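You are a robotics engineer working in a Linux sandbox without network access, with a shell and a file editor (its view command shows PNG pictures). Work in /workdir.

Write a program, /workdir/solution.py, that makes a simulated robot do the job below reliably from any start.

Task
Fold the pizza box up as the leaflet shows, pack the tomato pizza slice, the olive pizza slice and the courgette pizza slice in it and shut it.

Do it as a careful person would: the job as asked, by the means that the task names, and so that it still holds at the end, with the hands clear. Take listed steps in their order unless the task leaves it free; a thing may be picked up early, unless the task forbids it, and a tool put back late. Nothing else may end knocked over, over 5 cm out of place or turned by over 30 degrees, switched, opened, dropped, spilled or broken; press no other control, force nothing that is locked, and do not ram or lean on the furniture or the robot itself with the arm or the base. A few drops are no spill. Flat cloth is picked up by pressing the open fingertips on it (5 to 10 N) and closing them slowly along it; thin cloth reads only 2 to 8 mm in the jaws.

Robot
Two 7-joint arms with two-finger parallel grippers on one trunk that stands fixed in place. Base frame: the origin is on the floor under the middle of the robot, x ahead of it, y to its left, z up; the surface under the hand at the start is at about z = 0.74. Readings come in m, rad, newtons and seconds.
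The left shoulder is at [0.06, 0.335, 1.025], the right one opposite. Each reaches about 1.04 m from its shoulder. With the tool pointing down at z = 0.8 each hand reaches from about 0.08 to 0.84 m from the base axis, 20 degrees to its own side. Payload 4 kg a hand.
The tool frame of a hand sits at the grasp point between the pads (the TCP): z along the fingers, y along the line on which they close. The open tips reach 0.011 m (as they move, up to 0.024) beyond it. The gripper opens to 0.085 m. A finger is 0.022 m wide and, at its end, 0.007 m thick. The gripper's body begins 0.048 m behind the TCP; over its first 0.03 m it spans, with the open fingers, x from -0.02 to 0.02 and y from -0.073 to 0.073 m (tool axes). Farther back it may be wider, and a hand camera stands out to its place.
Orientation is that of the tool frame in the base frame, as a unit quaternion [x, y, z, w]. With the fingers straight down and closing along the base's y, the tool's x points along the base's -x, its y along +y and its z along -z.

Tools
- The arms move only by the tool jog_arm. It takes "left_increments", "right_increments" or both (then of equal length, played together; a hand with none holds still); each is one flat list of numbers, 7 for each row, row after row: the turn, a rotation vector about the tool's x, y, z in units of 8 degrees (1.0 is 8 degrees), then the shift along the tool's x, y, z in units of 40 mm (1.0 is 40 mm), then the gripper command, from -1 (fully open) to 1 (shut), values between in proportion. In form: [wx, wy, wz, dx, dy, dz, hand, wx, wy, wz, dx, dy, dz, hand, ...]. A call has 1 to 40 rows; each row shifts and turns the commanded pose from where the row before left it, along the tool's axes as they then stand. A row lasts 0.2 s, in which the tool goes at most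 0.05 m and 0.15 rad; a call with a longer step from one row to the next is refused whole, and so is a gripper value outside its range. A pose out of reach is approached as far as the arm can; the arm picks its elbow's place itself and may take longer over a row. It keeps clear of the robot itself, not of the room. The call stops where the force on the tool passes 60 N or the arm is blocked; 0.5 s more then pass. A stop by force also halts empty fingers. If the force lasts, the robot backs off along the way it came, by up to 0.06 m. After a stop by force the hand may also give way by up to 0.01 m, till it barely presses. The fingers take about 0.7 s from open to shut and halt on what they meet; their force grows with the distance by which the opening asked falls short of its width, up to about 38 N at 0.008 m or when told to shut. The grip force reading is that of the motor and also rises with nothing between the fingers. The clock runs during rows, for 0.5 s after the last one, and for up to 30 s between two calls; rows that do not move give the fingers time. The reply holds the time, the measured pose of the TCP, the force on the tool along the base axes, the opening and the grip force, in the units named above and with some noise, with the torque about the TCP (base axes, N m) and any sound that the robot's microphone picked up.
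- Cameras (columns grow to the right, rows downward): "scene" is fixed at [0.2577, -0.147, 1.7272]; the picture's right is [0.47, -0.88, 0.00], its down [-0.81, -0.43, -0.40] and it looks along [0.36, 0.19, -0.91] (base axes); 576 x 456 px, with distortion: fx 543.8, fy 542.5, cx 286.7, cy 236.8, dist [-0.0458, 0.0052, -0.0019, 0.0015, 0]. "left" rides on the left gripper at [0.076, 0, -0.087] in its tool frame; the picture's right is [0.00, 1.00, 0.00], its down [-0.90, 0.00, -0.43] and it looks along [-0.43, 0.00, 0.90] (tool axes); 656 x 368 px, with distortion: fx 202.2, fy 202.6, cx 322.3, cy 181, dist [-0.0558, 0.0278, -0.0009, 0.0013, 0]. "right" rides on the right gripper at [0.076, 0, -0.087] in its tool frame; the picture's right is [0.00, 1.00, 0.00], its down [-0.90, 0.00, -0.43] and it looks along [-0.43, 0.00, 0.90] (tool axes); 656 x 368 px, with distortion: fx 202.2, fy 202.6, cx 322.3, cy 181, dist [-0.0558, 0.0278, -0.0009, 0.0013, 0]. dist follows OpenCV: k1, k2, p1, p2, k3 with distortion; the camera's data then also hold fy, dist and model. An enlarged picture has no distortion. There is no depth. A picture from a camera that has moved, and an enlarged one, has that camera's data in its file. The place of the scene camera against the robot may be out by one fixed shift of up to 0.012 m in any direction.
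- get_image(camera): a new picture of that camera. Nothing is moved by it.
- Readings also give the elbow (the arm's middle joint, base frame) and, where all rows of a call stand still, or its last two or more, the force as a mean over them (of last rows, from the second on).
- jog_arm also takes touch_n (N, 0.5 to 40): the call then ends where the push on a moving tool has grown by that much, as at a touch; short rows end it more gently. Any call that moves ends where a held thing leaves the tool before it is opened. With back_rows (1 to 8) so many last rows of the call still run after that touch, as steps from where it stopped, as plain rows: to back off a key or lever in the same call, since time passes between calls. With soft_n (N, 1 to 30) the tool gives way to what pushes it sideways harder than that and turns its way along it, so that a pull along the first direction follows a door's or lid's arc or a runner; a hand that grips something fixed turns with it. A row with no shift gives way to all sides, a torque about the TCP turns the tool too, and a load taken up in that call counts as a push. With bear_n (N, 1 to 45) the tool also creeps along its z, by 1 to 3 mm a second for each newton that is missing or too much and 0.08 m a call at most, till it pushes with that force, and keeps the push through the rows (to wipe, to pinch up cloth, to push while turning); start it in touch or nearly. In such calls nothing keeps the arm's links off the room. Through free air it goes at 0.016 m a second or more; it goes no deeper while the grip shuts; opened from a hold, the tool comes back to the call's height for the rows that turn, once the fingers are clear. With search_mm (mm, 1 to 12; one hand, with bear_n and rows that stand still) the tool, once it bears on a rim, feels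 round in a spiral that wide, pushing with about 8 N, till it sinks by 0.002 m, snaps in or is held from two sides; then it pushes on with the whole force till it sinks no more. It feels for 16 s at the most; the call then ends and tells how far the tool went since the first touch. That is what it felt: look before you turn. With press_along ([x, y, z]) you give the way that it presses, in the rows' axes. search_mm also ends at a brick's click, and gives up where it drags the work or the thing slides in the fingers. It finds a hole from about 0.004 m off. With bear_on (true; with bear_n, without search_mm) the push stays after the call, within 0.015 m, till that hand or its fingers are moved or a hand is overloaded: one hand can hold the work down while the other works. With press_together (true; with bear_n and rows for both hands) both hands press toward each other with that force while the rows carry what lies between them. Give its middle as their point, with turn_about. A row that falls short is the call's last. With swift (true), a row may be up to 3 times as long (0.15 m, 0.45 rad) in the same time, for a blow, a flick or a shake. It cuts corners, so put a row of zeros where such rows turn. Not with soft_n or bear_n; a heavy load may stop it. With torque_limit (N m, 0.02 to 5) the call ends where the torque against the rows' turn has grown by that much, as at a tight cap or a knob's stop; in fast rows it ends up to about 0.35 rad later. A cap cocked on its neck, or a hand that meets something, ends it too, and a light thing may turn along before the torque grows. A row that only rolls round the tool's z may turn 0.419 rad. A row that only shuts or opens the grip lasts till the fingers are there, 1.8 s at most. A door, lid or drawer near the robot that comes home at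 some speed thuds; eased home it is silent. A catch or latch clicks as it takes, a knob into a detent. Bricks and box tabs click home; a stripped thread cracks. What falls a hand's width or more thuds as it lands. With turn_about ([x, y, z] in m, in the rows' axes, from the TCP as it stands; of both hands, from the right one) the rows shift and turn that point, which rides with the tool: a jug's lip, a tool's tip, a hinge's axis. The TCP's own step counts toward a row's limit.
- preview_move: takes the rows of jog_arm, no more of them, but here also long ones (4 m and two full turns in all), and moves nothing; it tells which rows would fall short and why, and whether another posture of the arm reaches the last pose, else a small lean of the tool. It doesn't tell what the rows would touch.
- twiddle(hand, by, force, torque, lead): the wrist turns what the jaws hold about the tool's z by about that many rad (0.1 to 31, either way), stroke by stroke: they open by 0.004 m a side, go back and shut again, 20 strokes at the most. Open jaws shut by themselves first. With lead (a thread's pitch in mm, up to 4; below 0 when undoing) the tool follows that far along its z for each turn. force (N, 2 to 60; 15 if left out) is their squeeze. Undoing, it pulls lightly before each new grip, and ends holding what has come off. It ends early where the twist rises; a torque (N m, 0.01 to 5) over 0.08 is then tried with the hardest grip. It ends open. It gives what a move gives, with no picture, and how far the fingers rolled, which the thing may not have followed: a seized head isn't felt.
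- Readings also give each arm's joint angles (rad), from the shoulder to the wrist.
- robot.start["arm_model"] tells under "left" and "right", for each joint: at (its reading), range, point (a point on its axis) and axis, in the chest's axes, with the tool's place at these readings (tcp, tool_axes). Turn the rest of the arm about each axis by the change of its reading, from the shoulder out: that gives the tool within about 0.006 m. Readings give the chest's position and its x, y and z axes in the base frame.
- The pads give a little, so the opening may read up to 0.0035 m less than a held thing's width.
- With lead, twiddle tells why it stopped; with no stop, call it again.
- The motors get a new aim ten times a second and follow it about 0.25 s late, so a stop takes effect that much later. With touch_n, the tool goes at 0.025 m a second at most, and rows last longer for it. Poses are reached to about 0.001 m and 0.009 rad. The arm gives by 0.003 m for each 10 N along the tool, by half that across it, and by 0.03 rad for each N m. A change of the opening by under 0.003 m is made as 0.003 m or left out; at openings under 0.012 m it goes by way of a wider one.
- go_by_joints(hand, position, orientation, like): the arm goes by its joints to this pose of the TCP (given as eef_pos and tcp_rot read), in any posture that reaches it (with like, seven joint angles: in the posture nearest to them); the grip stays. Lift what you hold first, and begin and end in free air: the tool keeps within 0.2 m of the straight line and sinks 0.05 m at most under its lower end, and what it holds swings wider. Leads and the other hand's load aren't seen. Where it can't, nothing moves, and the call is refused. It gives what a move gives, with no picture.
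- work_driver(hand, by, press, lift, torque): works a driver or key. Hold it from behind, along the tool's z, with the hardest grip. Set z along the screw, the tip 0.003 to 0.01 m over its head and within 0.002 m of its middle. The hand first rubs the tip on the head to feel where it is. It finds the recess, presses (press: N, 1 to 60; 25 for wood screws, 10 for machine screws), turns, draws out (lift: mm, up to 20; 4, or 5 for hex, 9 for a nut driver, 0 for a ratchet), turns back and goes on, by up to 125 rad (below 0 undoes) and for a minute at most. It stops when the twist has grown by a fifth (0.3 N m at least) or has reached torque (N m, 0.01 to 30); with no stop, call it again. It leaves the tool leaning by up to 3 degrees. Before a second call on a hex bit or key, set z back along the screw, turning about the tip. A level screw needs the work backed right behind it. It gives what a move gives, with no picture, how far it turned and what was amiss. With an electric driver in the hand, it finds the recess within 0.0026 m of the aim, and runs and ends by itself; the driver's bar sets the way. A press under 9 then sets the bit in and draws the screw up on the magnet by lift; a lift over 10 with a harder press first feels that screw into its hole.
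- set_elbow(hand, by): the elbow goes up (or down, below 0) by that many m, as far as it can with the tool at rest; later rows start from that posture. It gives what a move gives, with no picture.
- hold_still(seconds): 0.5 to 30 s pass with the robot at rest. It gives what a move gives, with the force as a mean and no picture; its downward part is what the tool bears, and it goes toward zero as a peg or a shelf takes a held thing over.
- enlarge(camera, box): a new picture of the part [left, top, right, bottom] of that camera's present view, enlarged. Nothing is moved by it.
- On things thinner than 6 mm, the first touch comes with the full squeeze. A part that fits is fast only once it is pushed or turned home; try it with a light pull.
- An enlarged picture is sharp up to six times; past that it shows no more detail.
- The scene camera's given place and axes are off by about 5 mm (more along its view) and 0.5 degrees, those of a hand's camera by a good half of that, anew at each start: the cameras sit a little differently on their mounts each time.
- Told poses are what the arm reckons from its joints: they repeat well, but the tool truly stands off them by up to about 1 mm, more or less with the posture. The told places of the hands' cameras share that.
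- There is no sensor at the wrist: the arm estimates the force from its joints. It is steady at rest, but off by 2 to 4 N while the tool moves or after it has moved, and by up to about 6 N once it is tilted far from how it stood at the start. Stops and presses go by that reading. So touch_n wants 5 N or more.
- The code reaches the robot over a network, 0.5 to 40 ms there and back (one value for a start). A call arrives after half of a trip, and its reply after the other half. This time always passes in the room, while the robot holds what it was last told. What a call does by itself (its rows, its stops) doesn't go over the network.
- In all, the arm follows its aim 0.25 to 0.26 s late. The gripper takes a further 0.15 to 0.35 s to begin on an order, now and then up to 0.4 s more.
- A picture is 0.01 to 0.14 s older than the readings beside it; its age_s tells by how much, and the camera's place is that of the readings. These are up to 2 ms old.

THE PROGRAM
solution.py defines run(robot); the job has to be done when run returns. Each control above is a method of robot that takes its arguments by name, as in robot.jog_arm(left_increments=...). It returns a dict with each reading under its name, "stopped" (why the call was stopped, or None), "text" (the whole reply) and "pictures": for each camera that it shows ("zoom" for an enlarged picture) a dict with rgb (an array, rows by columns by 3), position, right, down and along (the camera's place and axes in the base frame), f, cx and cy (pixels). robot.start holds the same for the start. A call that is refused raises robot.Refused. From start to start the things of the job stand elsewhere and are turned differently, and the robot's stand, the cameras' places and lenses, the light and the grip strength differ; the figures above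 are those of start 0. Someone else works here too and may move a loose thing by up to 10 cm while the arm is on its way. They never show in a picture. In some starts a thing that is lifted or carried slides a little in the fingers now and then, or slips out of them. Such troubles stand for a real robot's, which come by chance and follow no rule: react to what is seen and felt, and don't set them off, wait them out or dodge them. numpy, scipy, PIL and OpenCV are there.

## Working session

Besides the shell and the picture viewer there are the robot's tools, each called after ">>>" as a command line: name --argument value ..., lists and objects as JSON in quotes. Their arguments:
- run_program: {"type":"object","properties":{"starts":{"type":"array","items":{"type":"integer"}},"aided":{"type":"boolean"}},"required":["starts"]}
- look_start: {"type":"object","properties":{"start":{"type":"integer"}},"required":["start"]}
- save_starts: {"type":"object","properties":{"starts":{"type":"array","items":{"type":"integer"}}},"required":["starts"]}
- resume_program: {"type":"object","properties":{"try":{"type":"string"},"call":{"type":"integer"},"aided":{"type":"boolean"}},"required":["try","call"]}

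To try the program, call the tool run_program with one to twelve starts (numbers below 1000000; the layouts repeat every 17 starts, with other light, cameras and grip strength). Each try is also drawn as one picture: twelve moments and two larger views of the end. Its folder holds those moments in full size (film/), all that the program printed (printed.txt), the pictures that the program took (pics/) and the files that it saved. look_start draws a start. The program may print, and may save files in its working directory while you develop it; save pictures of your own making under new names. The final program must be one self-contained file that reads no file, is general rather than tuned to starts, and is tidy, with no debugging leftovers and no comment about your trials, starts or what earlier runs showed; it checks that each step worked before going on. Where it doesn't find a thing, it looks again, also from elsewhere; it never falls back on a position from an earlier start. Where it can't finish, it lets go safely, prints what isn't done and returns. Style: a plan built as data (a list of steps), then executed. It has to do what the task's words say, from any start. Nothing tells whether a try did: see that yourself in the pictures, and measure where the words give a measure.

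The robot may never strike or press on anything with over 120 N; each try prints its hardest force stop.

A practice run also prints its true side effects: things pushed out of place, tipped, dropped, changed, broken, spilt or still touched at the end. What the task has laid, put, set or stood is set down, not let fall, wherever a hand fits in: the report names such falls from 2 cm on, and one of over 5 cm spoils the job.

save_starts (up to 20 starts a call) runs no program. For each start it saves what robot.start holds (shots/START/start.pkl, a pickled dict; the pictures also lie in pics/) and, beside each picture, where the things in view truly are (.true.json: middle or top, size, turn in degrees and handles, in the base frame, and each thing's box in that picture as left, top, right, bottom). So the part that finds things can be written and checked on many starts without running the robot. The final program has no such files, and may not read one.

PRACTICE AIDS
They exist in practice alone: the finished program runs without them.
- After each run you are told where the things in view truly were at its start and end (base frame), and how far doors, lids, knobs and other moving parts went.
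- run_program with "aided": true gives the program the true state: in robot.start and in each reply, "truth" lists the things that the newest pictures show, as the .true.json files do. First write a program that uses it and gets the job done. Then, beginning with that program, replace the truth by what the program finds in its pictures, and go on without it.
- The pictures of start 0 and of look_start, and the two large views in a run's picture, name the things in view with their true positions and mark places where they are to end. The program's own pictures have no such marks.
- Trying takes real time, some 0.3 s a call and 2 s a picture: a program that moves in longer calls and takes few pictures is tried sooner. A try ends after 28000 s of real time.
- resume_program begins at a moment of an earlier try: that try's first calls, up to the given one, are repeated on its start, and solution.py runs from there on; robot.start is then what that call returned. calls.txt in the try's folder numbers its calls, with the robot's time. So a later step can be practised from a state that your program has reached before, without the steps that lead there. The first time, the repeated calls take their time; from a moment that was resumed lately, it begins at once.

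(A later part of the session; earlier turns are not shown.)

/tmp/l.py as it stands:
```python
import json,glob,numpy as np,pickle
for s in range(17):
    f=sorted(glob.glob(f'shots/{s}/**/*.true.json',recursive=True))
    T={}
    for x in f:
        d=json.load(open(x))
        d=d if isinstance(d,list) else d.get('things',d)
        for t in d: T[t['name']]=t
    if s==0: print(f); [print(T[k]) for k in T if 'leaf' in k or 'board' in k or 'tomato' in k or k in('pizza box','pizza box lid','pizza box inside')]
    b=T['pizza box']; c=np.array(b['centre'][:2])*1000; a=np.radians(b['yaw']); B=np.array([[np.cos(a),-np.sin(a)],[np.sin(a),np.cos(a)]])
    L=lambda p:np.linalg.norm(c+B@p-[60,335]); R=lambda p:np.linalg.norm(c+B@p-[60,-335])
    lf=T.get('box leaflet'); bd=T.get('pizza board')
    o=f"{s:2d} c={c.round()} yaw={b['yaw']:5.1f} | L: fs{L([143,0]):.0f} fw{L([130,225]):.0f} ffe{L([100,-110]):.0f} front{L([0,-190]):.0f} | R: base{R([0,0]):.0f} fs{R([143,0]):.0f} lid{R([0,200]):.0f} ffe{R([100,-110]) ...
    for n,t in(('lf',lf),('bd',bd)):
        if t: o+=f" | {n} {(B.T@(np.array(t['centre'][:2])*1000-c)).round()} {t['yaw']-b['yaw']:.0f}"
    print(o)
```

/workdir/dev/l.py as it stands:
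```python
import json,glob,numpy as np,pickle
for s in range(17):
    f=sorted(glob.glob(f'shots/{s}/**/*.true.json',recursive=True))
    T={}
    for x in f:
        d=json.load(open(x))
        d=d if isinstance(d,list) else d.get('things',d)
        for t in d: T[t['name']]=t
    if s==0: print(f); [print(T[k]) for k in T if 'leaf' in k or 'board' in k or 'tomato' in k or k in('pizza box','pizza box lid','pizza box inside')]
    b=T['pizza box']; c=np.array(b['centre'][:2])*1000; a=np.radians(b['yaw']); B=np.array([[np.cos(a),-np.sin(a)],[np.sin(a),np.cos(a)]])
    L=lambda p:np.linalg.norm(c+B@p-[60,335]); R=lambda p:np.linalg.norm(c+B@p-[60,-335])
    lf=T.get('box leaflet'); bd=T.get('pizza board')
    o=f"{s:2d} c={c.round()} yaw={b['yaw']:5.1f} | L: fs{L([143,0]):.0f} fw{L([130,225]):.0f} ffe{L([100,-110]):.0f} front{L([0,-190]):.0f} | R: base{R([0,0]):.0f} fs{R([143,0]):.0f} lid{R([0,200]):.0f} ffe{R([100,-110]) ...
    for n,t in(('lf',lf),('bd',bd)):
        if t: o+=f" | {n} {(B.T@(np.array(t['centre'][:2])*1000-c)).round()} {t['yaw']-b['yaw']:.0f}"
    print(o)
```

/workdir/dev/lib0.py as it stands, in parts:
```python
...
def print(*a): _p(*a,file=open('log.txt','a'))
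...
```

```bash
cd /workdir; cat dev/kin.py | cut -c1-220; for e in 11 16 18 21; do echo "#### e$e"; cat dev/e$e.py; done
```

```text
def rodr(a,t):
    K=np.array([[0,-a[2],a[1]],[a[2],0,-a[0]],[-a[1],a[0],0]])
    return np.eye(3)+np.sin(t)*K+(1-np.cos(t))*K@K
class Kin:
    def __init__(s,start,h):
        m=start['arm_model'][h]; A=np.array(start['chest axes']).T; c=np.array(start['chest position'])
        s.q0=np.array(m['at']); s.lo,s.hi=np.array(m['range']).T
        s.P=(np.array(m['point'])@A.T+c)*1000; s.A=np.array(m['axis'])@A.T; s.A/=np.linalg.norm(s.A,axis=1)[:,None]
        s.t=(A@m['tcp']+c)*1000; s.R=A@np.array(m['tool_axes']).T
    def fk(s,q):
        R=np.eye(3); t=np.zeros(3); P=np.zeros((7,3)); A=np.zeros((7,3))
        for i in range(7):
            P[i]=R@s.P[i]+t; A[i]=R@s.A[i]
            R=R@rodr(s.A[i],q[i]-s.q0[i]); t=P[i]-R@s.P[i]
        return R@s.t+t,R@s.R,P,A
    def ik(s,q,p,R,n=30):
        q=np.array(q,float)
        for _ in range(n):
            t,Q,P,A=s.fk(q)
            e=np.r_[(p-t)/1000,0.3*Rot.from_matrix(R@Q.T).as_rotvec()]
            if np.linalg.norm(e)<3e-4: return q
            J=np.vstack([np.cross(A,t-P).T/1000,0.3*A.T])
            d=J.T@np.linalg.solve(J@J.T+1e-4*np.eye(6),e)
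            q+=d*min(1,0.5/np.abs(d).max())
        return None
    def margin(s,q): return min((q-s.lo).min(),(s.hi-q).min())
    def postures(s,p,R,n=40):
        rng=np.random.default_rng(0); out=[]
        for _ in range(n):
            q=s.ik(rng.uniform([-1.5,.2,-2.5,.6,-2.5,-1.8,-3],[1.5,1.6,1,2,2.5,1.8,3]),p,R)
            if q is None: continue
            q=(q+np.pi)%(2*np.pi)-np.pi
            if s.margin(q)>0 and q[1]>0: out.append(q)
        return out
MODEL={'arm_model': {'left': {'at': [-0.5688, 0.69447, -1.07687, 1.45944, 0.61401, 1.35211, 2.59967], 'range': [[-3.05433, 3.05433], [-2.19911, 2.19911], [-3.05433, 3.05433], [0.03491, 2.53073], [-3.05433, 3.05433], [-2.
#### e11
def run(robot):
    w=W(robot); w.frame()
    RH=rz(-10)@rx(45)@DOWN
    w.go(left=[tip([-165,10,200],DOWN)],right=[tip([-60,-350,200],DOWN)],tag='L above')
    joints(w,'right',tip([0,-15,100],RH))
    H=hold(w,'right',(0,-15),RH,28)
    panel(w,'left','right',H,[-91.5,-15,0],[-1,0,0],51.5,DOWN,159,[7])
    w.go(left=[tip([-120,60,150],DOWN),tip([150,60,150],DOWN)],tag='cross'); w.frame()
    panel(w,'left','right',H,[91.5,-15,0],[1,0,0],51.5,DOWN,164,[7])
    ear2(w,'left',1,1,DOWN)
    ear2(w,'left',-1,1,DOWN)
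    unhold(w,'right',100)
    w.go(right=[tip([0,-250,150],RH)])
    RH2=rx(-40)@DOWN
    joints(w,'left',tip([0,40,100],RH2))
    H=hold(w,'left',(0,40),RH2,20)
    joints(w,'right',tip([-140,-120,120],DOWN))
    ear2(w,'right',-1,-1,DOWN)
    nudge(w,'right',-1,-50,DOWN)
    RR=rx(12)@ry(-22)@rz(180)@DOWN
    joints(w,'right',tip([120,-130,120],RR))
    ear2(w,'right',1,-1,RR)
    nudge(w,'right',1,-60,RR)
    w.frame(); w.pic('scene','b',[0,0,50],400)
    front(w,H)
    roll(w)
#### e16
def snd(w):
    for l in w.last['text'].split('\n'):
        if 'ound' in l or 'lick' in l: print(l)
def run(robot):
    w=W(robot); w.frame()
    p=w.B.T@(w.cmd['left'][0]-w.C); RH=w.B.T@w.cmd['left'][1]
    H=lambda v=(0,0,0):[(p+v,RH,0)]
    def C(y,z,lam):
        R=rx(lam)@ry(-15)@rz(90)@DOWN; s,c=sc(lam)
        return tip([-30,y+11*c-1.8*s,z+11*s+1.8*c],R)
    P=[([(-190,55,20),(-150,58,20),(-125,70,20),(-95,82,20),(-70,83,20),(-57,78,20),(-48,71,20)],0),([(-52,65,20),(-53,58,20),(-53,52,20),(-55,40,20),(-58,32,20)],0),([(-63,26,10),(-69,22,0),(-73,20,0)],4),([(-79,16,-2)],6),([(-80,0,-2)],6),([(-80,-11,-2)],6)]
    for i,(Q,hy) in enumerate(P):
        r=w.go(right=[C(*q) for q in Q],left=H((0,hy,0)),step=8 if i==0 else 4,rstep=.05,tag=f'r{Q[-1]}',still=2); snd(w)
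        if r['stopped']: break
    unhold(w,'left',100); w.show('')
    RL=rx(-15)@ry(8)@rz(-90)@DOWN
    joints(w,'left',tip([60,20,130],RL))
    w.go(left=[tip([60,-75,90],RL),tip([60,-75,66],RL)],tag='above',still=2)
    w.pic('scene','b',[0,-70,40],260)
    for z in (55,51,47,43,39,35):
        w.go(left=[tip([60,-75,z],RL)],step=3,tag=f'z{z}',still=2); snd(w)
    w.pic('scene','b',[0,-70,40],260)
    w.go(left=[tip([60,-75,100],RL)],step=6,tag='up',still=2); snd(w)
    w.go(right=[C(-72,5,0),C(-50,25,0),C(-50,90,0)],step=6,tag='rel',still=2); snd(w)
    w.pic('scene','b',[0,-70,40],260)
#### e18
def snd(w):
    for l in w.last['text'].split('\n'):
        if 'ound' in l or 'lick' in l: print(l)
def run(robot):
    w=W(robot); w.frame(); w.g['right']=0
    print(robot.start['text'][:1500])
    R=ry(-15)@DOWN
    G=lambda z,g,y=-78.2:(np.array([-30,y,z])-R[:,2]*ext(10),R,g)
    RL=w.B.T@w.cmd['left'][1]; p=w.B.T@(w.cmd['left'][0]-w.C)
    for dz in (8,16,24,32,24,16,8,0):
        w.go(left=[(p+[0,0,dz],RL)],right=[G(9,0)],step=4,tag=f'dz{dz}',still=3); snd(w)
    w.go(right=[G(9,15)],tag='open',still=4); snd(w)
    w.go(right=[G(9,40)],tag='open',still=4); snd(w)
    w.go(right=[G(110,40)],tag='up',still=2); snd(w)
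    unhold(w,'left',60); snd(w)
    w.pic('scene','b',[0,-70,40],260)
#### e21
def run(robot):
    w=W(robot); w.frame()
    w.go(left=[tip([40,100,200],w.B.T@w.cmd['left'][1])],right=[tip([-30,-78,160],w.B.T@w.cmd['right'][1])],tag='up')
    joints(w,'left',tip([-170,260,130],DOWN))
    RH=rz(-25)@rx(48)@rz(-90)@DOWN
    joints(w,'right',tip([35,215,110],RH))
    hold2(w,'right',(35,215),RH,40,11)
    for F in (7,9,11,13):
        lift2(w,'left',[-87,215,0],[-1,0,0],43.5,DOWN,F,list(range(2,20,2))+list(range(20,51,3))); w.frame()
        if w.T['pizza box left lid wing']['now']>12: break
    panel2(w,'left',[-87,215,0],[-1,0,0],43.5,DOWN,163,7,11)
    unhold2(w,'right')
    RH=rz(-35)@rx(45)@rz(-90)@DOWN
    w.go(right=[tip([-10,215,40],RH)])
    hold2(w,'right',(-10,215),RH,40,11)
    w.go(left=[tip([-120,330,200],DOWN),tip([150,330,200],DOWN)],tag='cross'); w.frame()
    R=ry(-10)@rz(180)@DOWN
    joints(w,'left',tip([150,230,130],R))
    panel2(w,'left',[87,215,0],[1,0,0],43.5,R,160,7,11)
    R=rz(-90)@DOWN
    w.go(left=[tip([130,330,150],w.B.T@w.cmd['left'][1])])
    joints(w,'left',tip([-10,350,130],R))
    panel2(w,'left',[-10,285.5,0],[0,1,0],44,R,170,7,11)
    assert w.T['pizza box left lid wing']['now']>80 and w.T['pizza box right lid wing']['now']>80
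    unhold2(w,'right',150)
    RH=rz(-15)@rx(32)@rz(-90)@DOWN
    w.go(right=[tip([0,25,130],RH)])
    hold2(w,'right',(0,25),RH,20,9)
    T=lift2(w,'left',[0,81.5,0],[0,1,0],205.5,R,7,list(range(1,8))+list(range(8,31,2)),Fz=1)
    def P(a,ch): s,c=sc(a); return T(ch*c,max(3,ch*s-16))
    w.go(left=[P(*a) for a in [(8,203),(12,202),(20,201),(30,200),(40,199),(50,198)]],step=10,tag='b50',still=2)
    w.go(left=[P(*a) for a in [(60,197),(70,197),(80,197),(90,197),(100,197)]],step=12,tag='b100',still=2)
    wait(w,7)
    w.go(left=[P(*a) for a in [(90,197),(80,197),(70,200),(60,210),(55,230)]],step=12,tag='rel',still=2)
    w.pic('scene','b',[0,60,100],500)
    w.go(left=[P(*a) for a in [(60,200),(70,197),(80,197),(90,197)]],step=12,tag='b90',still=2)
    def Q(l,r,d=0): s,c=sc(l); return tip([0,81.5-r*s+(1.5-d)*c+11,52.6+r*c+(1.5-d)*s],R)
    w.go(left=[Q(l,125) for l in (10,20,30,35)],step=12,tag='l35',still=2)
    unhold2(w,'right',45)
    w.go(right=[tip([-10,-100,110],RH),tip([-10,-200,110],RH)],tag='out')
    for L in ((45,55),(60,65),(70,),(75,),(80,),(85,),(90,)):
        w.go(left=[Q(l,125) for l in L],step=8,tag=f'l{L[-1]}',still=2)
        if L[-1] in(65,75): w.pic('scene','b',[0,0,50],350)
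    for d in (3,7,12): w.go(left=[Q(90,125,d)],step=4,tag=f'd{d}',still=2)
    w.pic('scene','b',[0,0,50],350)
    wait(w,7)
    w.go(left=[Q(90,125,-10)],step=4,tag='up',still=2)
    w.go(left=[Q(90,125,-120)],step=8,tag='up',still=2)
    w.pic('scene','b',[0,0,50],350)
```

```bash
cd /workdir; for e in 24 26 27 29 31; do echo "#### e$e"; cat dev/e$e.py; done; ls runs
```

```text
#### e24
def slices(w):
    R=rx(20)@rz(-90)@DOWN
    def G(p,R,g): return (np.array(p,float)-R[:,2]*ext(41),R,g)
    for i,(n,x,g) in enumerate((('tomato',46,38),('olive',-46,36),('courgette',0,39))):
        t=w.T[n+' pizza slice']; c=w.B.T@(np.array(t['centre'])*1000-w.C); a=t['yaw']-np.degrees(np.arctan2(w.B[1,0],w.B[0,0]))
        a=(a-90+90+60)%180-90-60
        Rp=rz(a)@R; c[2]=25
        if i==2:
            w.go(right=[G([0,2,90],R,10)],still=3); w.go(right=[G([0,2,14],R,10)],step=15); w.go(right=[G([0,2,14],R,44)],still=4,tag='spread'); w.go(right=[G([0,2,14],R,38)],still=2);w.go(right=[G([0,2,130],R,60)])
        if i>0:
            w.go(right=[G(c+Z*110,Rp,60)])
            w.go(right=[G(c+Z*30,Rp,60),G(c,Rp,60)],step=20,still=1)
            w.go(right=[G(c,Rp,47)],still=3)
        w.go(right=[G(c,Rp,g)],still=4,tag='grip')
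        w.go(right=[G(c+Z*100,Rp,g)],step=20,still=3,tag='lift'); print(w.T[n+' pizza slice'])
        w.go(right=[G([x,2,125],R,g)],step=25,rstep=.1); w.go(right=[G([x,2,30],R,g),G([x,2,16.5],R,g)],step=15,still=2,tag='set')
        w.go(right=[G([x,2,16.5],R,46)],still=4,tag='open'); w.go(right=[G([x,2,125],R,46)],step=20)
    w.pic('scene','b',[0,0,50],400); w.pic('right','r')
    for n in('tomato','olive','courgette'): t=w.T[n+' pizza slice']; print(w.B.T@(np.array(t['centre'])*1000-w.C),t['yaw'])
def run(robot):
    w=W(robot); w.frame(); w.lenient=1
    RH=rx(38)@rz(90)@DOWN; X=-72
    def K(y,z,t): R=rx(-t)@rz(-90)@DOWN; return tip(np.array([X,y,z])+11*R[:,0],R)
    def Q(b,l,r,d=0):
        s,c=sc(b); S,C=sc(b+l); return K(81.5+51.1*c+r*C+(1.5-d)*S,1.5+51.1*s+r*S-(1.5-d)*C,np.clip(120-b-l,0,55))
    slices(w); w.lenient=0
    w.go(right=[tip([-30,-150,170],w.B.T@w.cmd['right'][1])]); joints(w,'right',tip([-91.5,-60,130],RH))
    hold2(w,'right',(-91.5,-40),RH,15,60)
    w.go(left=[Q(b,l,55) for b,l in((55,25),(65,35),(75,42),(90,48))],step=12,tag='b90',still=2)
    unhold2(w,'right',20); w.go(right=[tip([-130,-200,120],RH)],tag='out')
    def Q2(l,r,d=0,Q=Q): return Q(90,l,r,d)
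    for L in (((55,65),(60,70),(65,80)),((70,85),),((75,90),),((80,95),),((85,100),),((90,105),)):
        w.go(left=[Q2(*l) for l in L],step=8,tag=f'l{L[-1]}',still=2)
        if L[-1][0] in(70,80): w.pic('scene','b',[0,0,50],350)
    Q_=Q; Q=lambda l,r,d=0:Q_(90,l,105,d)
    for d in (3,7,12): w.go(left=[Q(90,125,d)],step=4,tag=f'd{d}',still=2)
    w.pic('scene','b',[0,0,50],350)
    wait(w,7)
    w.go(left=[Q(90,125,-10)],step=4,tag='up',still=2)
    w.go(left=[Q(90,125,-120)],step=8,tag='up',still=2)
    w.pic('scene','b',[0,0,50],350)
#### e26
def run(robot):
    w=W(robot); w.frame()
    p,RH=w.cmd['right']; p=w.B.T@(p-w.C); RH=w.B.T@RH; C=comp(w,'right')
    R=w.B.T@w.cmd['left'][1]
    O=np.array([-10,285.5,0]);u=np.array([0,1,0]);L=44
    T=lambda a,z:tip(O+u*(a+11)+Z*z,R)
    def Q(o,r=L-11): s,c=sc(o); return T(r*c+1.5*s,1.5+r*s-1.5*c)
    w.go(left=[Q(a) for a in (80,92,104,112)],step=12,tag='over',still=2)
    w.go(left=[Q(a) for a in (100,88,76,64,52)]+[T(50,20),T(50,100)],step=12,tag='back',still=2)
    unhold2(w,'right',150)
    RH=rx(38)@rz(90)@DOWN; X=-72
    w.go(right=[tip([-20,-30,200],w.B.T@w.cmd['right'][1])]); joints(w,'right',tip([-91.5,-30,130],RH))
    hold2(w,'right',(-91.5,-25),RH,22,60)
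    lift2(w,'left',[X,132.6,0],[0,1,0],154.5,R,8,list(range(1,8))+list(range(8,51,2)),Fz=1)
    def K(y,z,t): R=rx(-t)@rz(-90)@DOWN; return tip(np.array([X,y,z])+11*R[:,0],R)
    def Q(b,l,r,d=0,t0=15):
        s,c=sc(b); S,C=sc(b+l); return K(81.5+51.1*c+r*C+(1.5-d)*S,1.5+51.1*s+r*S-(1.5-d)*C,np.clip(120-b-l,t0,55))
    w.go(left=[K(305,36,0),K(305,36,55)],tag='tilt')
    w.go(left=[K(262,36,55)]+[Q(0,l,135) for l in(20,30,40,50,60)],step=15,tag='l60',still=2)
    w.go(left=[Q(0,60,55)],step=15,tag='r55',still=2)
    w.go(left=[Q(b,np.interp(b,[0,20],[60,48]),55) for b in (5,10,15,20,30,40,50,60,70,80,90)],step=12,tag=f'b90',still=2)
    wait(w,7)
    w.go(left=[Q(b,l,55) for b,l in((80,40),(70,30),(55,25),(45,20))],step=12,tag='rel',still=2)
    unhold2(w,'right',100)
    RH=rx(35)@rz(90)@DOWN
    B=lambda y,z,g=85:(np.array([0,y,z])-RH[:,2]*ext(g)+11*RH[:,0],RH,g)
    w.go(right=[B(-130,150),B(-100,25),B(-83,25)],step=20,tag='stop',still=2)
    X=0
    w.go(left=[Q(45,20,55,-10),Q(45,20,55)],tag='x')
    w.go(left=[Q(b,l,55) for b,l in((55,25),(65,35),(75,42),(90,48))],step=12,tag='b90',still=2)
    w.go(left=[Q(90,l,55) for l in(55,62,68)],step=12,tag='l68',still=2)
    w.pic('scene','b',[0,0,50],350)
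    def Fp(l,f,s,t=15):
        R=rx(t)@rz(90)@DOWN; S,C=sc(90+l); a,b=sc(90+l+f)
        return tip(np.array([0,81.5+152.9*C+s*b+1.5*a,52.6+152.9*S+s*a-1.5*b])+11*R[:,0],R)
    w.go(right=[B(-150,30),B(-150,30,0),B(-160,125,0),Fp(66,25,36,30)],step=20,tag='flap0',still=2)
    for F in ((40,50,60),(70,80),(90,102)):
        w.go(right=[Fp(66,f,31,np.interp(f,[40,100],[30,15])) for f in F],step=6,tag=f'f{F[-1]}',still=2)
    w.pic('scene','b',[0,0,50],350)
    w.go(right=[Fp(l,102,30) for l in(68,70,72,74,76)],left=[Q(90,l+2,55) for l in(68,70,72,74,76)],step=12,tag='l76',still=2)
    w.pic('scene','b',[0,0,50],350)
    p=Fp(76,102,30)
    w.go(right=[(p[0]+[0,-25,3],p[1])],step=5,tag='away',still=2)
    for l in (82,86,90,94,98): w.go(left=[Q(90,l,55)],step=3,tag=f'l{l}',still=2)
    w.pic('scene','b',[0,0,50],350)
    wait(w,7)
    for d in(0,-5,-15,-60): w.go(left=[Q(90,90,55,d)],step=4,tag=f'up{d}',still=2)
    w.pic('scene','b',[0,0,50],350)
    wait(w,30); wait(w,30)
    w.pic('scene','b',[0,0,50],350)
#### e27
def run(robot):
    w=W(robot); w.frame()
    X=-55
    def K(y,z,t): R=rx(-t)@rz(-90)@DOWN; return tip(np.array([X,y,z])+11*R[:,0],R)
    def Q(b,l,r,d=0,t0=15):
        s,c=sc(b); S,C=sc(b+l); return K(81.5+51.1*c+r*C+(1.5-d)*S,1.5+51.1*s+r*S-(1.5-d)*C,np.clip(120-b-l,t0,55))
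    w.go(left=[K(345,100,20),K(345,40,42),K(335,18,42),K(304,18,42)],step=15,tag='under',still=2)
    def A(l): s,c=sc(l); return K(132.6+168*c-19*s,1.5+168*s+19*c,np.interp(l,[0,10],[42,55]))
    for L in ((2,4,6,8,10),(15,20,25,30),(35,40,45,50,55)): w.go(left=[A(l) for l in L],step=15,tag=f'A{L[-1]}',still=2)
    w.go(left=[A(l) for l in (45,35,25)]+[K(330,80,55),K(325,36,55)],step=15,tag='rel',still=2)
    w.pic('scene','b',[0,150,50],450)
    assert w.T['pizza box lid']['now']>14
    w.go(left=[K(262,36,55)]+[Q(0,l,135) for l in(20,30,40,50,60)],step=15,tag='l60',still=2)
    w.go(left=[Q(0,60,55)],step=15,tag='r55',still=2)
    w.go(left=[Q(b,np.interp(b,[0,20],[60,48]),55) for b in (5,10,15,20,30,40,50,60,70,80,90)],step=12,tag=f'b90',still=2)
    assert w.T['pizza box back wall']['now']>70
    wait(w,7)
    w.go(left=[Q(b,l,55) for b,l in((80,40),(70,30),(55,25),(45,20))],step=12,tag='rel',still=2)
    unhold2(w,'right',100)
    RH=rx(35)@rz(90)@DOWN
    B=lambda y,z,g=85:(np.array([0,y,z])-RH[:,2]*ext(g)+11*RH[:,0],RH,g)
    w.go(right=[B(-130,150),B(-100,25),B(-83,25)],step=20,tag='stop',still=2)
    X=0
    w.go(left=[Q(45,20,55,-10),Q(45,20,55)],tag='x')
    w.go(left=[Q(b,l,55) for b,l in((55,25),(65,35),(75,42),(90,48))],step=12,tag='b90',still=2)
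    w.go(left=[Q(90,l,55) for l in(55,62,68)],step=12,tag='l68',still=2)
    w.pic('scene','b',[0,0,50],350)
    def Fp(l,f,s,t=15):
        R=rx(t)@rz(90)@DOWN; S,C=sc(90+l); a,b=sc(90+l+f)
        return tip(np.array([0,81.5+152.9*C+s*b+1.5*a,52.6+152.9*S+s*a-1.5*b])+11*R[:,0],R)
    w.go(right=[B(-150,30),B(-150,30,0),B(-160,125,0),Fp(66,25,36,30)],step=20,tag='flap0',still=2)
    for F in ((40,50,60),(70,80),(90,102)):
        w.go(right=[Fp(66,f,31,np.interp(f,[40,100],[30,15])) for f in F],step=6,tag=f'f{F[-1]}',still=2)
    w.pic('scene','b',[0,0,50],350)
    w.go(right=[Fp(l,102,30) for l in(68,70,72,74,76)],left=[Q(90,l+2,55) for l in(68,70,72,74,76)],step=12,tag='l76',still=2)
    w.pic('scene','b',[0,0,50],350)
    p=Fp(76,102,30)
    w.go(right=[(p[0]+[0,-25,3],p[1])],step=5,tag='away',still=2)
    for l in (82,86,90,94,98): w.go(left=[Q(90,l,55)],step=3,tag=f'l{l}',still=2)
    w.pic('scene','b',[0,0,50],350)
    wait(w,7)
    for d in(0,-5,-15,-60): w.go(left=[Q(90,90,55,d)],step=4,tag=f'up{d}',still=2)
    w.pic('scene','b',[0,0,50],350)
    wait(w,30); wait(w,30)
    w.pic('scene','b',[0,0,50],350)
#### e29
def run(robot):
    w=W(robot); w.frame()
    X=-55
    def K(y,z,t): R=rx(-t)@rz(-90)@DOWN; return tip(np.array([X,y,z])+11*R[:,0],R)
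    def Q(b,l,r,d=0,t0=15):
        s,c=sc(b); S,C=sc(b+l); return K(81.5+51.1*c+r*C+(1.5-d)*S,1.5+51.1*s+r*S-(1.5-d)*C,np.clip(120-b-l,t0,55))
    w.go(left=[K(320,24,48),K(270,24,48),K(262,45,55)]+[Q(0,l,135) for l in(25,30,40,50,55)],step=15,tag='l55',still=2)
    w.go(left=[Q(0,55,48)],step=15,tag='r48',still=2)
    for B in ((5,10,15,20,30),(40,50),(60,),(70,),(80,90)):
        w.go(left=[Q(b,np.interp(b,[0,30],[55,32]),48) for b in B],step=12,tag=f'b{B[-1]}',still=2)
    assert w.T['pizza box back wall']['now']>70
    wait(w,7)
    w.go(left=[Q(b,l,48) for b,l in((80,30),(70,25),(55,20),(45,15),(40,10))],step=12,tag='rel',still=2)
    unhold2(w,'right',100)
    RH=rx(35)@rz(90)@DOWN
    B=lambda y,z,g=85:(np.array([0,y,z])-RH[:,2]*ext(g)+11*RH[:,0],RH,g)
    w.go(right=[B(-130,150),B(-100,25),B(-83,25)],step=20,tag='stop',still=2)
    X=0
    w.go(left=[Q(45,18,25,-10),Q(45,18,25)],tag='x')
    w.go(left=[Q(b,l,25) for b,l in((55,22),(65,25),(75,28),(90,32))],step=12,tag='b90',still=2)
    w.go(left=[Q(90,l,r) for l,r in((40,35),(48,50))],step=12,tag='l48',still=2)
    w.go(left=[Q(90,l,55) for l in(55,62,68)],step=12,tag='l68',still=2)
    w.pic('scene','b',[0,0,50],350)
    def Fp(l,f,s,t=15):
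        R=rx(t)@rz(90)@DOWN; S,C=sc(90+l); a,b=sc(90+l+f)
        return tip(np.array([0,81.5+152.9*C+s*b+1.5*a,52.6+152.9*S+s*a-1.5*b])+11*R[:,0],R)
    w.go(right=[B(-150,30),B(-150,30,0),B(-160,125,0),Fp(66,25,36,30)],step=20,tag='flap0',still=2)
    for F in ((40,50,60),(70,80),(90,102)):
        w.go(right=[Fp(66,f,31,np.interp(f,[40,100],[30,15])) for f in F],step=6,tag=f'f{F[-1]}',still=2)
    w.pic('scene','b',[0,0,50],350)
    w.go(right=[Fp(l,102,30) for l in(68,70,72,74,76)],left=[Q(90,l+2,55) for l in(68,70,72,74,76)],step=12,tag='l76',still=2)
    w.pic('scene','b',[0,0,50],350)
    p=Fp(76,102,30)
    w.go(right=[(p[0]+[0,-25,3],p[1])],step=5,tag='away',still=2)
    for l in (82,86,90,94,98): w.go(left=[Q(90,l,55)],step=3,tag=f'l{l}',still=2)
    w.pic('scene','b',[0,0,50],350)
    wait(w,7)
    for d in(0,-5,-15,-60): w.go(left=[Q(90,90,55,d)],step=4,tag=f'up{d}',still=2)
    w.pic('scene','b',[0,0,50],350)
    wait(w,30); wait(w,30)
    w.pic('scene','b',[0,0,50],350)
#### e31
def run(robot):
    w=W(robot); w.frame(); X=0
    RH=rx(35)@rz(90)@DOWN
    B=lambda y,z,g=85:(np.array([0,y,z])-RH[:,2]*ext(g)+11*RH[:,0],RH,g)
    def Fp(l,f,s,t=15):
        R=rx(t)@rz(90)@DOWN; S,C=sc(90+l); a,b=sc(90+l+f)
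        return tip(np.array([0,81.5+152.9*C+s*b+1.5*a,52.6+152.9*S+s*a-1.5*b])+11*R[:,0],R)
    def lean(l): s,c=sc(l); return np.degrees(np.arccos(-(1.5-(2*c-10.6*s))/85))-l
    def S(l): return fing([0,83.5,42],rx(-lean(l))@DOWN,85,1)
    def A(l,r,g,R): s,c=sc(l); return fing([0,81.5-r*s+1.5*c,52.6+r*c+1.5*s],R,g,-1)
    R=rx(-lean(65))@DOWN
    w.go(left=[A(64,62,0,rx(-25)@rz(-90)@DOWN),A(64,62,0,R)],tag='spin',still=2)
    w.go(left=[A(64,62,g,R) for g in np.arange(5,86,5)],tag='open',still=4)
    w.go(left=[S(65)],step=5,tag='straddle',still=2)
    w.pic('scene','b',[0,0,50],350)
    w.go(right=[B(-150,30),B(-150,30,0),B(-160,125,0),Fp(64,25,36,30)],step=20,tag='flap0',still=2)
    w.go(right=[Fp(64,45,31,30),Fp(65,55,31,28),Fp(66,62,31,26)],step=6,tag='take',still=2)
    for F in ((70,80),(90,104)):
        w.go(right=[Fp(66,f,31,np.interp(f,[60,100],[26,15])) for f in F],step=6,tag=f'f{F[-1]}',still=2)
    w.go(right=[Fp(l,104,31) for l in(68,70,72,74,76)],left=[S(l) for l in(68,70,72,74,76)],step=12,tag='l76',still=2)
    w.go(left=[S(80)],step=3,rstep=.03,tag='l80',still=2)
    w.pic('scene','b',[0,0,50],350)
    p=Fp(76,102,31)
    w.go(right=[(p[0]+[0,-35,3],p[1])],step=5,tag='away',still=2)
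    for l in (84,88,91,94): w.go(left=[S(l)],step=4,rstep=.03,tag=f'l{l}',still=2)
    w.pic('scene','b',[0,0,50],350)
    wait(w,7)
    p=S(92)
    for z in(2,6,15,80): w.go(left=[(p[0]+[0,z/2,z],p[1])],step=4,tag=f'up{z}',still=2)
    w.pic('scene','b',[0,0,50],350)
    wait(w,30); wait(w,30)
    w.pic('scene','b',[0,0,50],350)
002_start1
003_start11
004_start11
005_start11
006_start11
007_start11
008_start11
009_start11
010_start11
011_start11
012_start11
013_start11
014_start11
015_start11
016_start11
017_start11
018_start11
019_start11
020_start11
021_start11
022_start11
023_start11
024_start11
025_start11
026_start11
027_start11
028_start11
029_start11
030_start11
031_start11
032_start11
033_start11
034_start11
035_start11
036_start11
037_start11
038_start11
039_start11
040_start11
041_start11
042_start11
043_start11
044_start11
045_start11
046_start14
046_start28
046_start3
046_start5
047_start28
048_start28
049_start28
050_start28
```

```bash
cd /workdir; cat dev/e17.py | head -40; for r in 026 028 029; do echo "## $r"; cut -c1-190 runs/${r}_start11/log.txt | grep -v "^left\|^right\|^chest\|^clock" | tail -32; done
```

```text
def snd(w):
    for l in w.last['text'].split('\n'):
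        if 'ound' in l or 'lick' in l: print(l)
def run(robot):
    w=W(robot); w.frame()
    def C(y,z,lam):
        R=rx(lam)@ry(-15)@rz(90)@DOWN; s,c=sc(lam)
        return tip([-30,y+11*c-1.8*s,z+11*s+1.8*c],R)
    RL=rx(-15)@ry(8)@rz(-90)@DOWN
    for y,z in ((-80,0),(-80,5),(-83,5),(-86,5),(-89,5)):
        w.go(right=[C(y,z,-2)],step=3,tag=f'y{y}',still=2); snd(w)
    for z in (32,28,24):
        w.go(left=[tip([60,-75,z],RL)],step=3,tag=f'z{z}',still=2); snd(w)
    w.pic('scene','b',[0,-70,40],260)
    for y in (-80,-74):
        w.go(right=[C(y,5,-2)],step=3,tag=f'y{y}',still=2); snd(w)
    w.go(right=[C(-70,5,0),C(-62,8,0)],step=3,tag='rel',still=2); snd(w)
    w.pic('scene','b',[0,-70,40],260)
    w.go(left=[tip([60,-75,100],RL)],step=6,tag='up',still=2); snd(w)
    w.pic('scene','b',[0,-70,40],260)
## 026
262 z32 l: e0.8,1.0,22.3 r0.8 F-11.8,7.4,33.4  | fw=89.7 iw=107.9 lbe=84.7 lfe=89.6 ls=89.4 rbe=88.3 rfe=89.6 rs=88.8 wt=69.8 box=594,226,1.0,0
263 z29 l: e0.9,0.9,25.2 r1.0 F-13.6,8.0,37.8  | iw=107.8 ls=89.3 wt=69.9
264 z26 l: e1.2,0.8,28.3 r1.0 F-15.3,8.7,42.1  | iw=107.7 wt=70.0
265 z23 l: e1.3,0.7,31.2 r1.2 F-15.2,8.6,45.9  | 
266 y-77 r: e-1.7,4.8,12.6 r0.8 F-2.1,1.5,16.8  | iw=107.6 wt=70.1
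267 y-74 r: e-1.4,2.1,12.6 F-5.2,-4.8,18.4  | 
268 y-71 r: e-0.4,0.0,12.6 F-4.0,-7.9,17.0  | box=595,226,1.0,0
271 rel r: e0.6,-0.5,0.5 F-1.4,0.7,-0.5  | bw=-1.5 iw=107.5 l=-0.5 box=596,225,1.0,3
275 up l: e1.1,0.4,0.0 F0.8,-0.4,-0.5  | bw=0 fw=52.2 iw=71.9 lbe=84.5 lfe=86.8 l=0 rfe=86.2 rs=88.5 wt=39.9 box=596,204,2.0,0
## 028
277 up r: e0.2,-0.6,0.6 F-0.2,2.0,0.7  | fw=89.7 iw=107.5 lbe=84.7 ls=89.4 rbe=88.3 rfe=89.6 rs=88.8 wt=70.0 box=588,212,9.0,0
280 turn r: e0.3,-0.8,0.8 F-0.4,1.5,-0.2 o40.0/0.1  | iw=107.4
282 down r: e0.4,-1.0,0.5 F-0.0,1.1,-0.1 o40.0/0.1  | iw=107.3
284 g20 r: e0.6,-0.6,0.2 F0.3,1.2,0.2 o20.0/0.1  | lfe=89.6 box=589,212,9.0,0
286 g15 r: e0.4,-0.8,0.7 F-0.7,-0.6,-0.2 o14.8/0.0  | iw=107.2
287 g12 r: e0.8,-0.1,0.7 F0.5,1.0,-1.0 o12.5/1.1  | 
288 g9 r: e0.4,-0.3,0.4 F0.1,2.5,-0.9 o11.6/5.3  | wt=70.1 box=589,211,9.0,0
290 g5 r: e0.6,-0.8,0.4 F-2.2,1.5,-1.3 o11.3/12.8  | iw=107.5 wt=70.0
291 g0 r: e0.7,-1.0,0.4 F-2.4,1.0,-1.2 o11.3/12.1  | fw=89.8 iw=107.8
294 open r: e0.5,-0.7,0.8 F-1.4,1.0,0.3 o40.3/0.0  | wt=69.9
295 up r: e0.4,-0.2,0.9 F-0.9,0.6,-0.3 o40.3/0.0  | 
297 unhold l: e1.6,-0.2,-0.1 F1.6,-0.2,-0.8  | fw=52.2 iw=71.9 lfe=86.9 rfe=86.2 rs=88.5 wt=39.9
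## 029
293 dz8 l: e5.8,-3.9,21.9 r1.6 F-0.5,0.5,29.0 r: e-0.5,-0.2,0.4 F-2.8,0.8,0.3 o9.3/21.0  | fw=90.0 iw=107.9 lbe=84.7 ls=89.4 rbe=88.3 rfe=89.6 rs=88.4 wt=72.3 box=589,211,9.0,0
295 dz16 l: e5.8,-3.9,14.0 r1.4 F2.5,-1.0,18.4 r: e-0.5,-0.2,0.4 F-3.4,0.5,0.4 o9.3/20.7  | iw=107.7 rs=88.5 wt=72.5
296 dz24 l: e4.0,-1.3,5.8 r0.7 F3.8,-0.9,7.4 r: e-0.4,-0.3,0.4 F-3.9,0.3,0.4 o9.3/21.1  | 
299 dz32 l: e1.0,-0.4,-0.6 F1.7,-1.1,-0.8 r: e0.4,-1.0,0.4 F0.2,1.6,0.6 o9.3/20.8  | fw=89.9 iw=107.9 wt=72.3 box=590,210,9.0,0
300 dz24 l: e1.5,-0.7,4.9 F-0.4,0.6,7.4 r: e0.6,-1.0,0.4 F0.7,1.3,0.2 o9.3/20.8  | box=591,210,9.0,0
302 dz16 l: e1.8,-0.9,12.6 r0.8 F-4.1,2.6,17.9 r: e0.8,-1.3,0.3 F2.5,0.6,0.3 o9.3/21.1  | iw=107.5 wt=72.7
303 dz8 l: e2.2,-1.1,20.6 r1.3 F-8.1,5.2,29.6 r: e1.1,-1.6,0.3 F2.9,0.0,0.2 o9.3/20.8  | bw=-0.6 fw=89.8 iw=106.7 wt=73.5
305 dz0 l: e2.9,-1.5,27.6 r1.7 F-10.5,6.6,39.1 r: e1.6,-1.9,0.3 F4.2,0.2,0.3 o9.3/21.3  heard=click, click | bw=-0.7 fw=89.6 iw=100.1 rs=88.8 wt=80.4 box=592,210,9.0,0
heard: click, click
308 open r: e2.1,-1.6,-0.2 F-0.3,1.6,-0.9 o15.7/0.0  | bw=-1.1 fw=89.5 iw=85.4 ls=89.8 rs=89.8 wt=95.0 box=593,209,9.0,1
310 open r: e2.1,-1.6,-0.3 F-0.4,1.9,-1.2 o40.3/0.1  | bw=0 wt=95.1 box=594,209,9.0,0
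311 up r: e0.7,-0.7,0.9 F0.5,1.2,-1.3 o40.3/0.0  | 
313 unhold l: e0.6,0.0,-0.3 F0.2,0.5,-1.4  | iw=85.8 wt=93.3
```

```bash
cd /workdir; python3 dev/l.py | head -20; python3 -c "
import pickle
s=pickle.load(open('shots/0/start.pkl','rb'))
print(s.keys()); m=s['arm_model']['left']
for k in m: print(k,m[k])
"
```

```text
['shots/0/pics/000_left.true.json', 'shots/0/pics/000_right.true.json', 'shots/0/pics/000_scene.true.json']
{'name': 'pizza box', 'centre': [0.581, 0.099, 0.741], 'size': [0.183, 0.163, 0.003], 'yaw': -11.0, 'tilt': 0, 'foot_top_z': [0.74, 0.743], 'box': [193, 191, 317, 305]}
{'name': 'tomato pizza slice', 'centre': [0.662, -0.339, 0.762], 'size': [0.1, 0.042, 0.02], 'yaw': -7.0, 'tilt': 0, 'foot_top_z': [0.752, 0.772]}
{'name': 'pizza box inside', 'top': [0.581, 0.101, 0.743], 'size': [0.156, 0.126], 'yaw': -11.0}
{'name': 'pizza board', 'centre': [0.676, -0.262, 0.746], 'size': [0.15, 0.24, 0.012], 'yaw': -10.0, 'tilt': 0, 'foot_top_z': [0.74, 0.752], 'box': [373, 225, 479, 325]}
{'name': 'pizza box lid', 'centre': [0.621, 0.304, 0.741], 'moves': 'turns', 'axis': [0.98, -0.19, 0.0], 'pivot': [0.606, 0.229, 0.741], 'now': 0.0, 'shut_open': [90.0, 0.0], 'box': [124, 158, 234, 237]}
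 0 c=[581.  99.] yaw=-11.0 | L: fs712 fw693 ffe700 front643 | R: base678 fs776 lid843 ffe672 | bd [ 162. -336.] 1
 1 c=[643. 270.] yaw=  4.0 | L: fs728 fw717 ffe711 front648 | R: base840 fs951 lid985 ffe854
 2 c=[499.  14.] yaw= -8.0 | L: fs673 fw610 ffe686 front655 | R: base561 fs667 lid719 ffe570 | bd [ 164. -306.] 135
 3 c=[494. 223.] yaw= 25.0 | L: fs566 fw480 ffe596 front588 | R: base707 fs837 lid818 ffe759
 4 c=[591. 157.] yaw= -9.0 | L: fs701 fw695 ffe683 front620 | R: base724 fs820 lid890 ffe714 | bd [  41. -371.] -44
 5 c=[617. 170.] yaw=-30.0 | L: fs721 fw783 ffe665 front567 | R: base752 fs807 lid944 ffe690 | bd [ 161. -299.] -142
 6 c=[602. 168.] yaw= 11.0 | L: fs697 fw632 ffe709 front678 | R: base739 fs864 lid862 ffe780
 7 c=[505. 241.] yaw= -1.0 | L: fs596 fw593 ffe581 front525 | R: base728 fs821 lid896 ffe714 | bd [  71. -393.] -123
 8 c=[538. 250.] yaw= -5.0 | L: fs628 fw640 ffe603 front537 | R: base755 fs844 lid928 ffe735 | bd [  88. -417.] 52
 9 c=[557. 192.] yaw=-17.0 | L: fs660 fw688 ffe625 front548 | R: base724 fs798 lid908 ffe684 | bd [  11. -386.] -14
10 c=[489.  90.] yaw= -1.0 | L: fs623 fw563 ffe636 front609 | R: base604 fs711 lid760 ffe613 | lf [309.  15.] -90 | bd [  94. -414.] -84
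11 c=[589. 226.] yaw=  0.0 | L: fs681 fw669 ffe666 front608 | R: base771 fs875 lid927 ffe774 | bd [ -34. -393.] -157
12 c=[636. 193.] yaw= 19.0 | L: fs718 fw636 ffe738 front714 | R: base781 fs914 lid880 ffe841
13 c=[511. 175.] yaw= 13.0 | L: fs604 fw534 ffe623 front602 | R: base681 fs802 lid813 ffe714 | bd [   2. -392.] 123
dict_keys(['stopped', 'text', 'clock', 'left_eef_pos', 'left_tcp_rot', 'left_ft_force', 'left_ft_torque', 'left_opening', 'left_finger_force', 'left_joint angles', 'left_elbow', 'right_eef_pos', 'right_tcp_rot', 'right_ft_force', 'right_ft_torque', 'right_opening', 'right_finger_force', 'right_joint angles', 'right_elbow', 'chest position', 'chest axes', 'pictures', 'arm_model'])
at [0.07819, 0.50632, -0.47438, 1.32104, 0.22794, 1.36781, 2.59426]
range [[-3.05433, 3.05433], [-2.19911, 2.19911], [-3.05433, 3.05433], [0.03491, 2.53073], [-3.05433, 3.05433], [-2.04204, 2.04204], [-3.05433, 3.05433]]
point [[0.06, 0.33, -0.1284], [0.0604, 0.3354, 0.0], [0.1626, 0.3337, 0.184], [0.2614, 0.3203, 0.3694], [0.4327, 0.2086, 0.3287], [0.5212, 0.1545, 0.3073], [0.5211, 0.1544, 0.1399]]
axis [[0.0, 0.0, -1.0], [0.0782, 0.9969, 0.0], [0.4835, -0.0379, 0.8745], [0.4678, 0.8556, -0.2216], [0.8364, -0.5096, -0.2019], [0.5203, 0.854, -0.0002], [-0.0004, 0.0, -1.0]]
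slides [False, False, False, False, False, False, False]
tcp [0.521, 0.1543, -0.0022]
tool_axes [[-1.0, -0.0001, 0.0004], [-0.0001, 1.0, 0.0], [-0.0004, 0.0, -1.0]]
```

```bash
cd /workdir; cat > /tmp/q.py <<'E'
import pickle,sys,numpy as np
np.set_printoptions(precision=2,suppress=True,linewidth=200)
from scipy.spatial.transform import Rotation as Rot
def load(d):
    f=open(d+'/data.pkl','rb')
    while 1:
        try: yield pickle.load(f)
        except EOFError: return
for d in sys.argv[1:]:
  for h,sg in(('left',1),('right',-1)):
    old=None; print(d,h)
    for tag,r,c in load(d):
        q=np.array(r[h+'_joint angles'])
        if old is not None and abs(q-old).max()<.45: continue
        old=q; R=Rot.from_quat(r[h+'_tcp_rot']).as_matrix(); p=np.array(r[h+'_eef_pos'])
        S=np.array([.06,sg*.335,1.025]); W=p-R[:,2]*.3095; E=np.array(r[h+'_elbow']); a=(W-S)/np.linalg.norm(W-S); e=E-S-a*((E-S)@a); n=np.cross([0,0,1],a); n/=np.linalg.norm(n)
        print(f'{tag:10s}',q,p,'z',R[:,2],'sw',round(np.degrees(np.arctan2(sg*e@n,e@np.cross(a,n)))))
E
python3 /tmp/q.py runs/046_start5 runs/019_start11 runs/038_start11 | cut -c1-130
```

```text
runs/046_start5 left
           [-0.02  1.01 -0.65  0.48  0.55  1.73  2.87] [0.71 0.25 0.99] z [ 0.  0. -1.] sw 36
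           [-0.12  1.25 -1.87  0.56  1.66  2.    3.06] [0.71 0.26 0.99] z [ 0. -0. -1.] sw 103
joints     [ 0.09  0.69 -0.13  1.14  0.09  1.32  0.3 ] [0.62 0.24 0.96] z [-0.  0. -1.] sw 6
           [-0.13  1.21 -0.09  0.04  0.09  1.89  0.64] [0.75 0.41 0.96] z [ 0. -0. -1.] sw 33
joints     [-0.15  1.28 -0.    0.26  0.    1.6  -0.91] [0.77 0.44 0.84] z [-0. -0. -1.] sw 4
drag       [-0.23  0.89  0.08  1.42 -0.1   0.82 -1.27] [0.6  0.48 0.77] z [ 0.01 -0.   -1.  ] sw -3
joints     [-0.47  0.74 -1.37  1.69 -2.4  -1.34 -0.96] [0.46 0.2  0.96] z [-0. -0. -1.] sw 49
cross      [ 0.1   1.28 -1.04  0.02 -2.1  -1.85 -0.05] [0.76 0.26 0.93] z [ 0. -0. -1.] sw 78
p.in       [ 0.04  1.42 -1.11  0.52 -2.04 -1.48 -0.43] [0.75 0.17 0.77] z [ 0.02 -0.   -1.  ] sw 65
over164    [-0.15  1.28 -1.12  1.07 -2.06 -1.34 -0.72] [0.67 0.18 0.78] z [ 0.  0. -1.] sw 61
p.up       [ 0.05  1.29 -1.12  0.47 -2.09 -1.63 -0.4 ] [0.74 0.17 0.86] z [-0. -0. -1.] sw 64
runs/046_start5 right
           [-0.12  0.56 -0.98  1.54  0.47  1.3   2.22] [ 0.45 -0.12  0.99] z [ 0.  0. -1.] sw 31
           [ 0.51  1.01 -0.67  0.61  0.56  1.62  1.75] [0.57 0.08 0.96] z [ 0. -0. -1.] sw 36
joints     [ 0.43  0.97 -0.79  0.76 -2.51 -1.58  0.12] [0.56 0.07 0.96] z [ 0.  0. -1.] sw 40
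joints     [ 0.02  1.25 -1.45  1.41 -1.85 -1.34 -0.36] [0.53 0.02 0.84] z [ 0.08  0.15 -0.98] sw 74
drag       [ 0.05  1.45 -1.44  1.04 -1.83 -1.37  0.56] [0.62 0.01 0.77] z [-0.01  0.18 -0.98] sw 81
joints     [ 0.04  1.16 -0.89  1.22  0.15  0.57  1.05] [0.62 0.14 0.86] z [ 0.05  0.71 -0.71] sw 46
runs/019_start11 left
L above    [-0.55  0.5  -1.16  1.82  0.51  1.16  2.36] [0.42 0.23 0.96] z [ 0.    0.01 -1.  ] sw 31
p.above    [-0.22  0.81 -0.78  2.03  0.91  0.7   1.98] [0.43 0.21 0.77] z [-0.  0. -1.] sw 32
cross      [-0.09  1.16 -0.83  0.48  0.74  1.64  2.88] [0.74 0.29 0.91] z [-0. -0. -1.] sw 47
over164    [-0.16  1.11 -0.83  1.16  0.81  1.17  2.47] [0.66 0.21 0.79] z [ 0.02 -0.   -1.  ] sw 43
p.up       [-0.03  1.18 -0.83  0.64  0.75  1.5   2.71] [0.73 0.22 0.86] z [ 0. -0. -1.] sw 46
e.120      [-0.35  1.08 -0.85  1.3   0.82  1.12  2.56] [0.64 0.3  0.79] z [ 0. -0. -1.] sw 43
e.start    [-0.52  0.8  -0.85  1.98  0.87  0.78  2.29] [0.46 0.31 0.79] z [ 0. -0. -1.] sw 34
joints     [-0.85  1.42 -1.54  1.42 -2.34 -1.2  -0.46] [0.59 0.28 0.86] z [ 0.01 -0.64 -0.77] sw 84
runs/019_start11 right
L above    [-0.08  0.73 -0.93  1.35  0.57  1.34  2.29] [ 0.53 -0.12  0.96] z [-0. -0. -1.] sw 36
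joints     [ 0.58  0.93  0.04  1.35  1.95 -0.64  0.19] [0.59 0.19 0.86] z [ 0.12  0.7  -0.7 ] sw -1
joints     [ 0.39  1.05 -1.11  1.17  0.91  1.41  1.77] [0.45 0.1  0.88] z [ 0. -0. -1.] sw 55
e.120      [ 0.53  1.32 -1.02  0.7   0.99  1.44  2.03] [0.55 0.15 0.79] z [ 0. -0. -1.] sw 58
joints     [ 0.38  1.03 -0.59  0.93  0.71  0.9  -0.98] [0.7  0.09 0.88] z [ 0.37  0.2  -0.91] sw 30
joints     [ 0.23  1.13 -1.03  0.94 -2.24 -1.44  0.57] [0.59 0.02 0.86] z [ 0.  0. -1.] sw 54
f.90       [ 0.61  1.32 -0.98  0.35 -2.2  -1.62  0.69] [0.59 0.14 0.85] z [ 0.  0. -1.] sw 58
f.rel      [ 0.27  1.18 -0.99  0.92 -2.24 -1.4   0.56] [0.59 0.03 0.83] z [ 0.  0. -1.] sw 53
joints     [-0.1   1.29 -1.45  1.6  -1.5  -1.09 -0.06] [0.6  0.03 0.84] z [ 0.34  0.32 -0.88] sw 75
r(-63, 26, 10) [ 0.37  1.37 -1.31  1.1  -1.53 -1.23  0.04] [0.59 0.17 0.8 ] z [ 0.34  0.17 -0.92] sw 72
runs/038_start11 left
grip       [-0.93  0.99 -0.49  1.68 -0.53  1.03 -0.78] [0.5  0.37 0.83] z [ 0.12 -0.81 -0.57] sw 24
b90        [ 0.19  0.62 -0.06  1.66  0.04  0.87 -1.72] [0.53 0.22 0.86] z [-0.  0. -1.] sw 3
runs/038_start11 right
grip       [ 0.45  0.67 -0.03  2.    0.18  0.13 -0.19] [ 0.52 -0.1   0.79] z [ 0.31  0.15 -0.94] sw 2
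           [ 0.62  1.36 -0.52  0.04  0.21  1.56  1.01] [0.63 0.2  0.89] z [-0.03  0.35 -0.94] sw 55
           [ 0.28  0.44 -0.03  1.89 -0.    0.46  0.05] [ 0.55 -0.17  0.9 ] z [ 0.32  0.12 -0.94] sw 1
           [ 0.53  1.05 -0.52  0.81  0.18  1.14  0.91] [0.55 0.2  0.89] z [-0.05  0.33 -0.94] sw 28
           [ 0.03  0.47 -0.13  1.84 -0.03  0.49  0.24] [ 0.58 -0.24  0.9 ] z [ 0.32  0.12 -0.94] sw 4
           [ 0.57  1.19 -0.51  0.45  0.18  1.35  0.98] [0.59 0.2  0.89] z [-0.05  0.33 -0.94] sw 31
           [ 0.23  0.88 -0.56  1.03  0.12  1.15  1.1 ] [0.59 0.05 0.93] z [-0.05  0.34 -0.94] sw 27
joints     [ 0.45  0.79 -0.07  1.43 -0.8   0.84 -1.4 ] [0.51 0.12 0.89] z [-0.09  0.61 -0.79] sw 4
out        [ 0.23  0.43 -0.31  2.32 -1.97  0.3  -0.54] [ 0.39 -0.02  0.88] z [ 0.24  0.57 -0.79] sw 8
```

```bash
cd /workdir; cat > dev/ortho.py <<'E'
import pickle,numpy as np,cv2,sys
def proj(p,X):
    D=X-np.array(p['position'])*1000; z=D@p['along']; x=D@p['right']/z; y=D@p['down']/z
    k1,k2,p1,p2,k3=p.get('dist',[0]*5); r=x*x+y*y; f=1+r*(k1+r*(k2+r*k3))
    u=p['f']*(x*f+2*p1*x*y+p2*(r+2*x*x))+p['cx']; v=p.get('fy',p['f'])*(y*f+p1*(r+2*y*y)+2*p2*x*y)+p['cy']
    return np.where((z>0)&(r<4),u,-9),v
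cam=sys.argv[1]; T=[]
for n in range(17):
    s=pickle.load(open(f'shots/{n}/start.pkl','rb')); p=s['pictures'][cam]
    xs=np.arange(1050,250,-4.); ys=np.arange(800,-650,-4.); Y,X=np.meshgrid(ys,xs)
    u,v=proj(p,np.dstack([X,Y,X*0+740])); im=cv2.remap(p['rgb'],u.astype('f'),v.astype('f'),1)[...,::-1].copy()
    for y in (600,400,0,-400): cv2.line(im,((800-y)//4,190),((800-y)//4,200),(0,0,255))
    cv2.putText(im,str(n),(3,14),0,.5,(0,0,255),2); T.append(im)
T+=[T[0]*0]*3
cv2.imwrite('/tmp/a.png',np.vstack([np.hstack(T[i:i+4]) for i in range(0,20,4)]))
E
python3 dev/ortho.py scene; cp /tmp/a.png /tmp/b.png; python3 dev/ortho.py left
```

```text
(no output)
```

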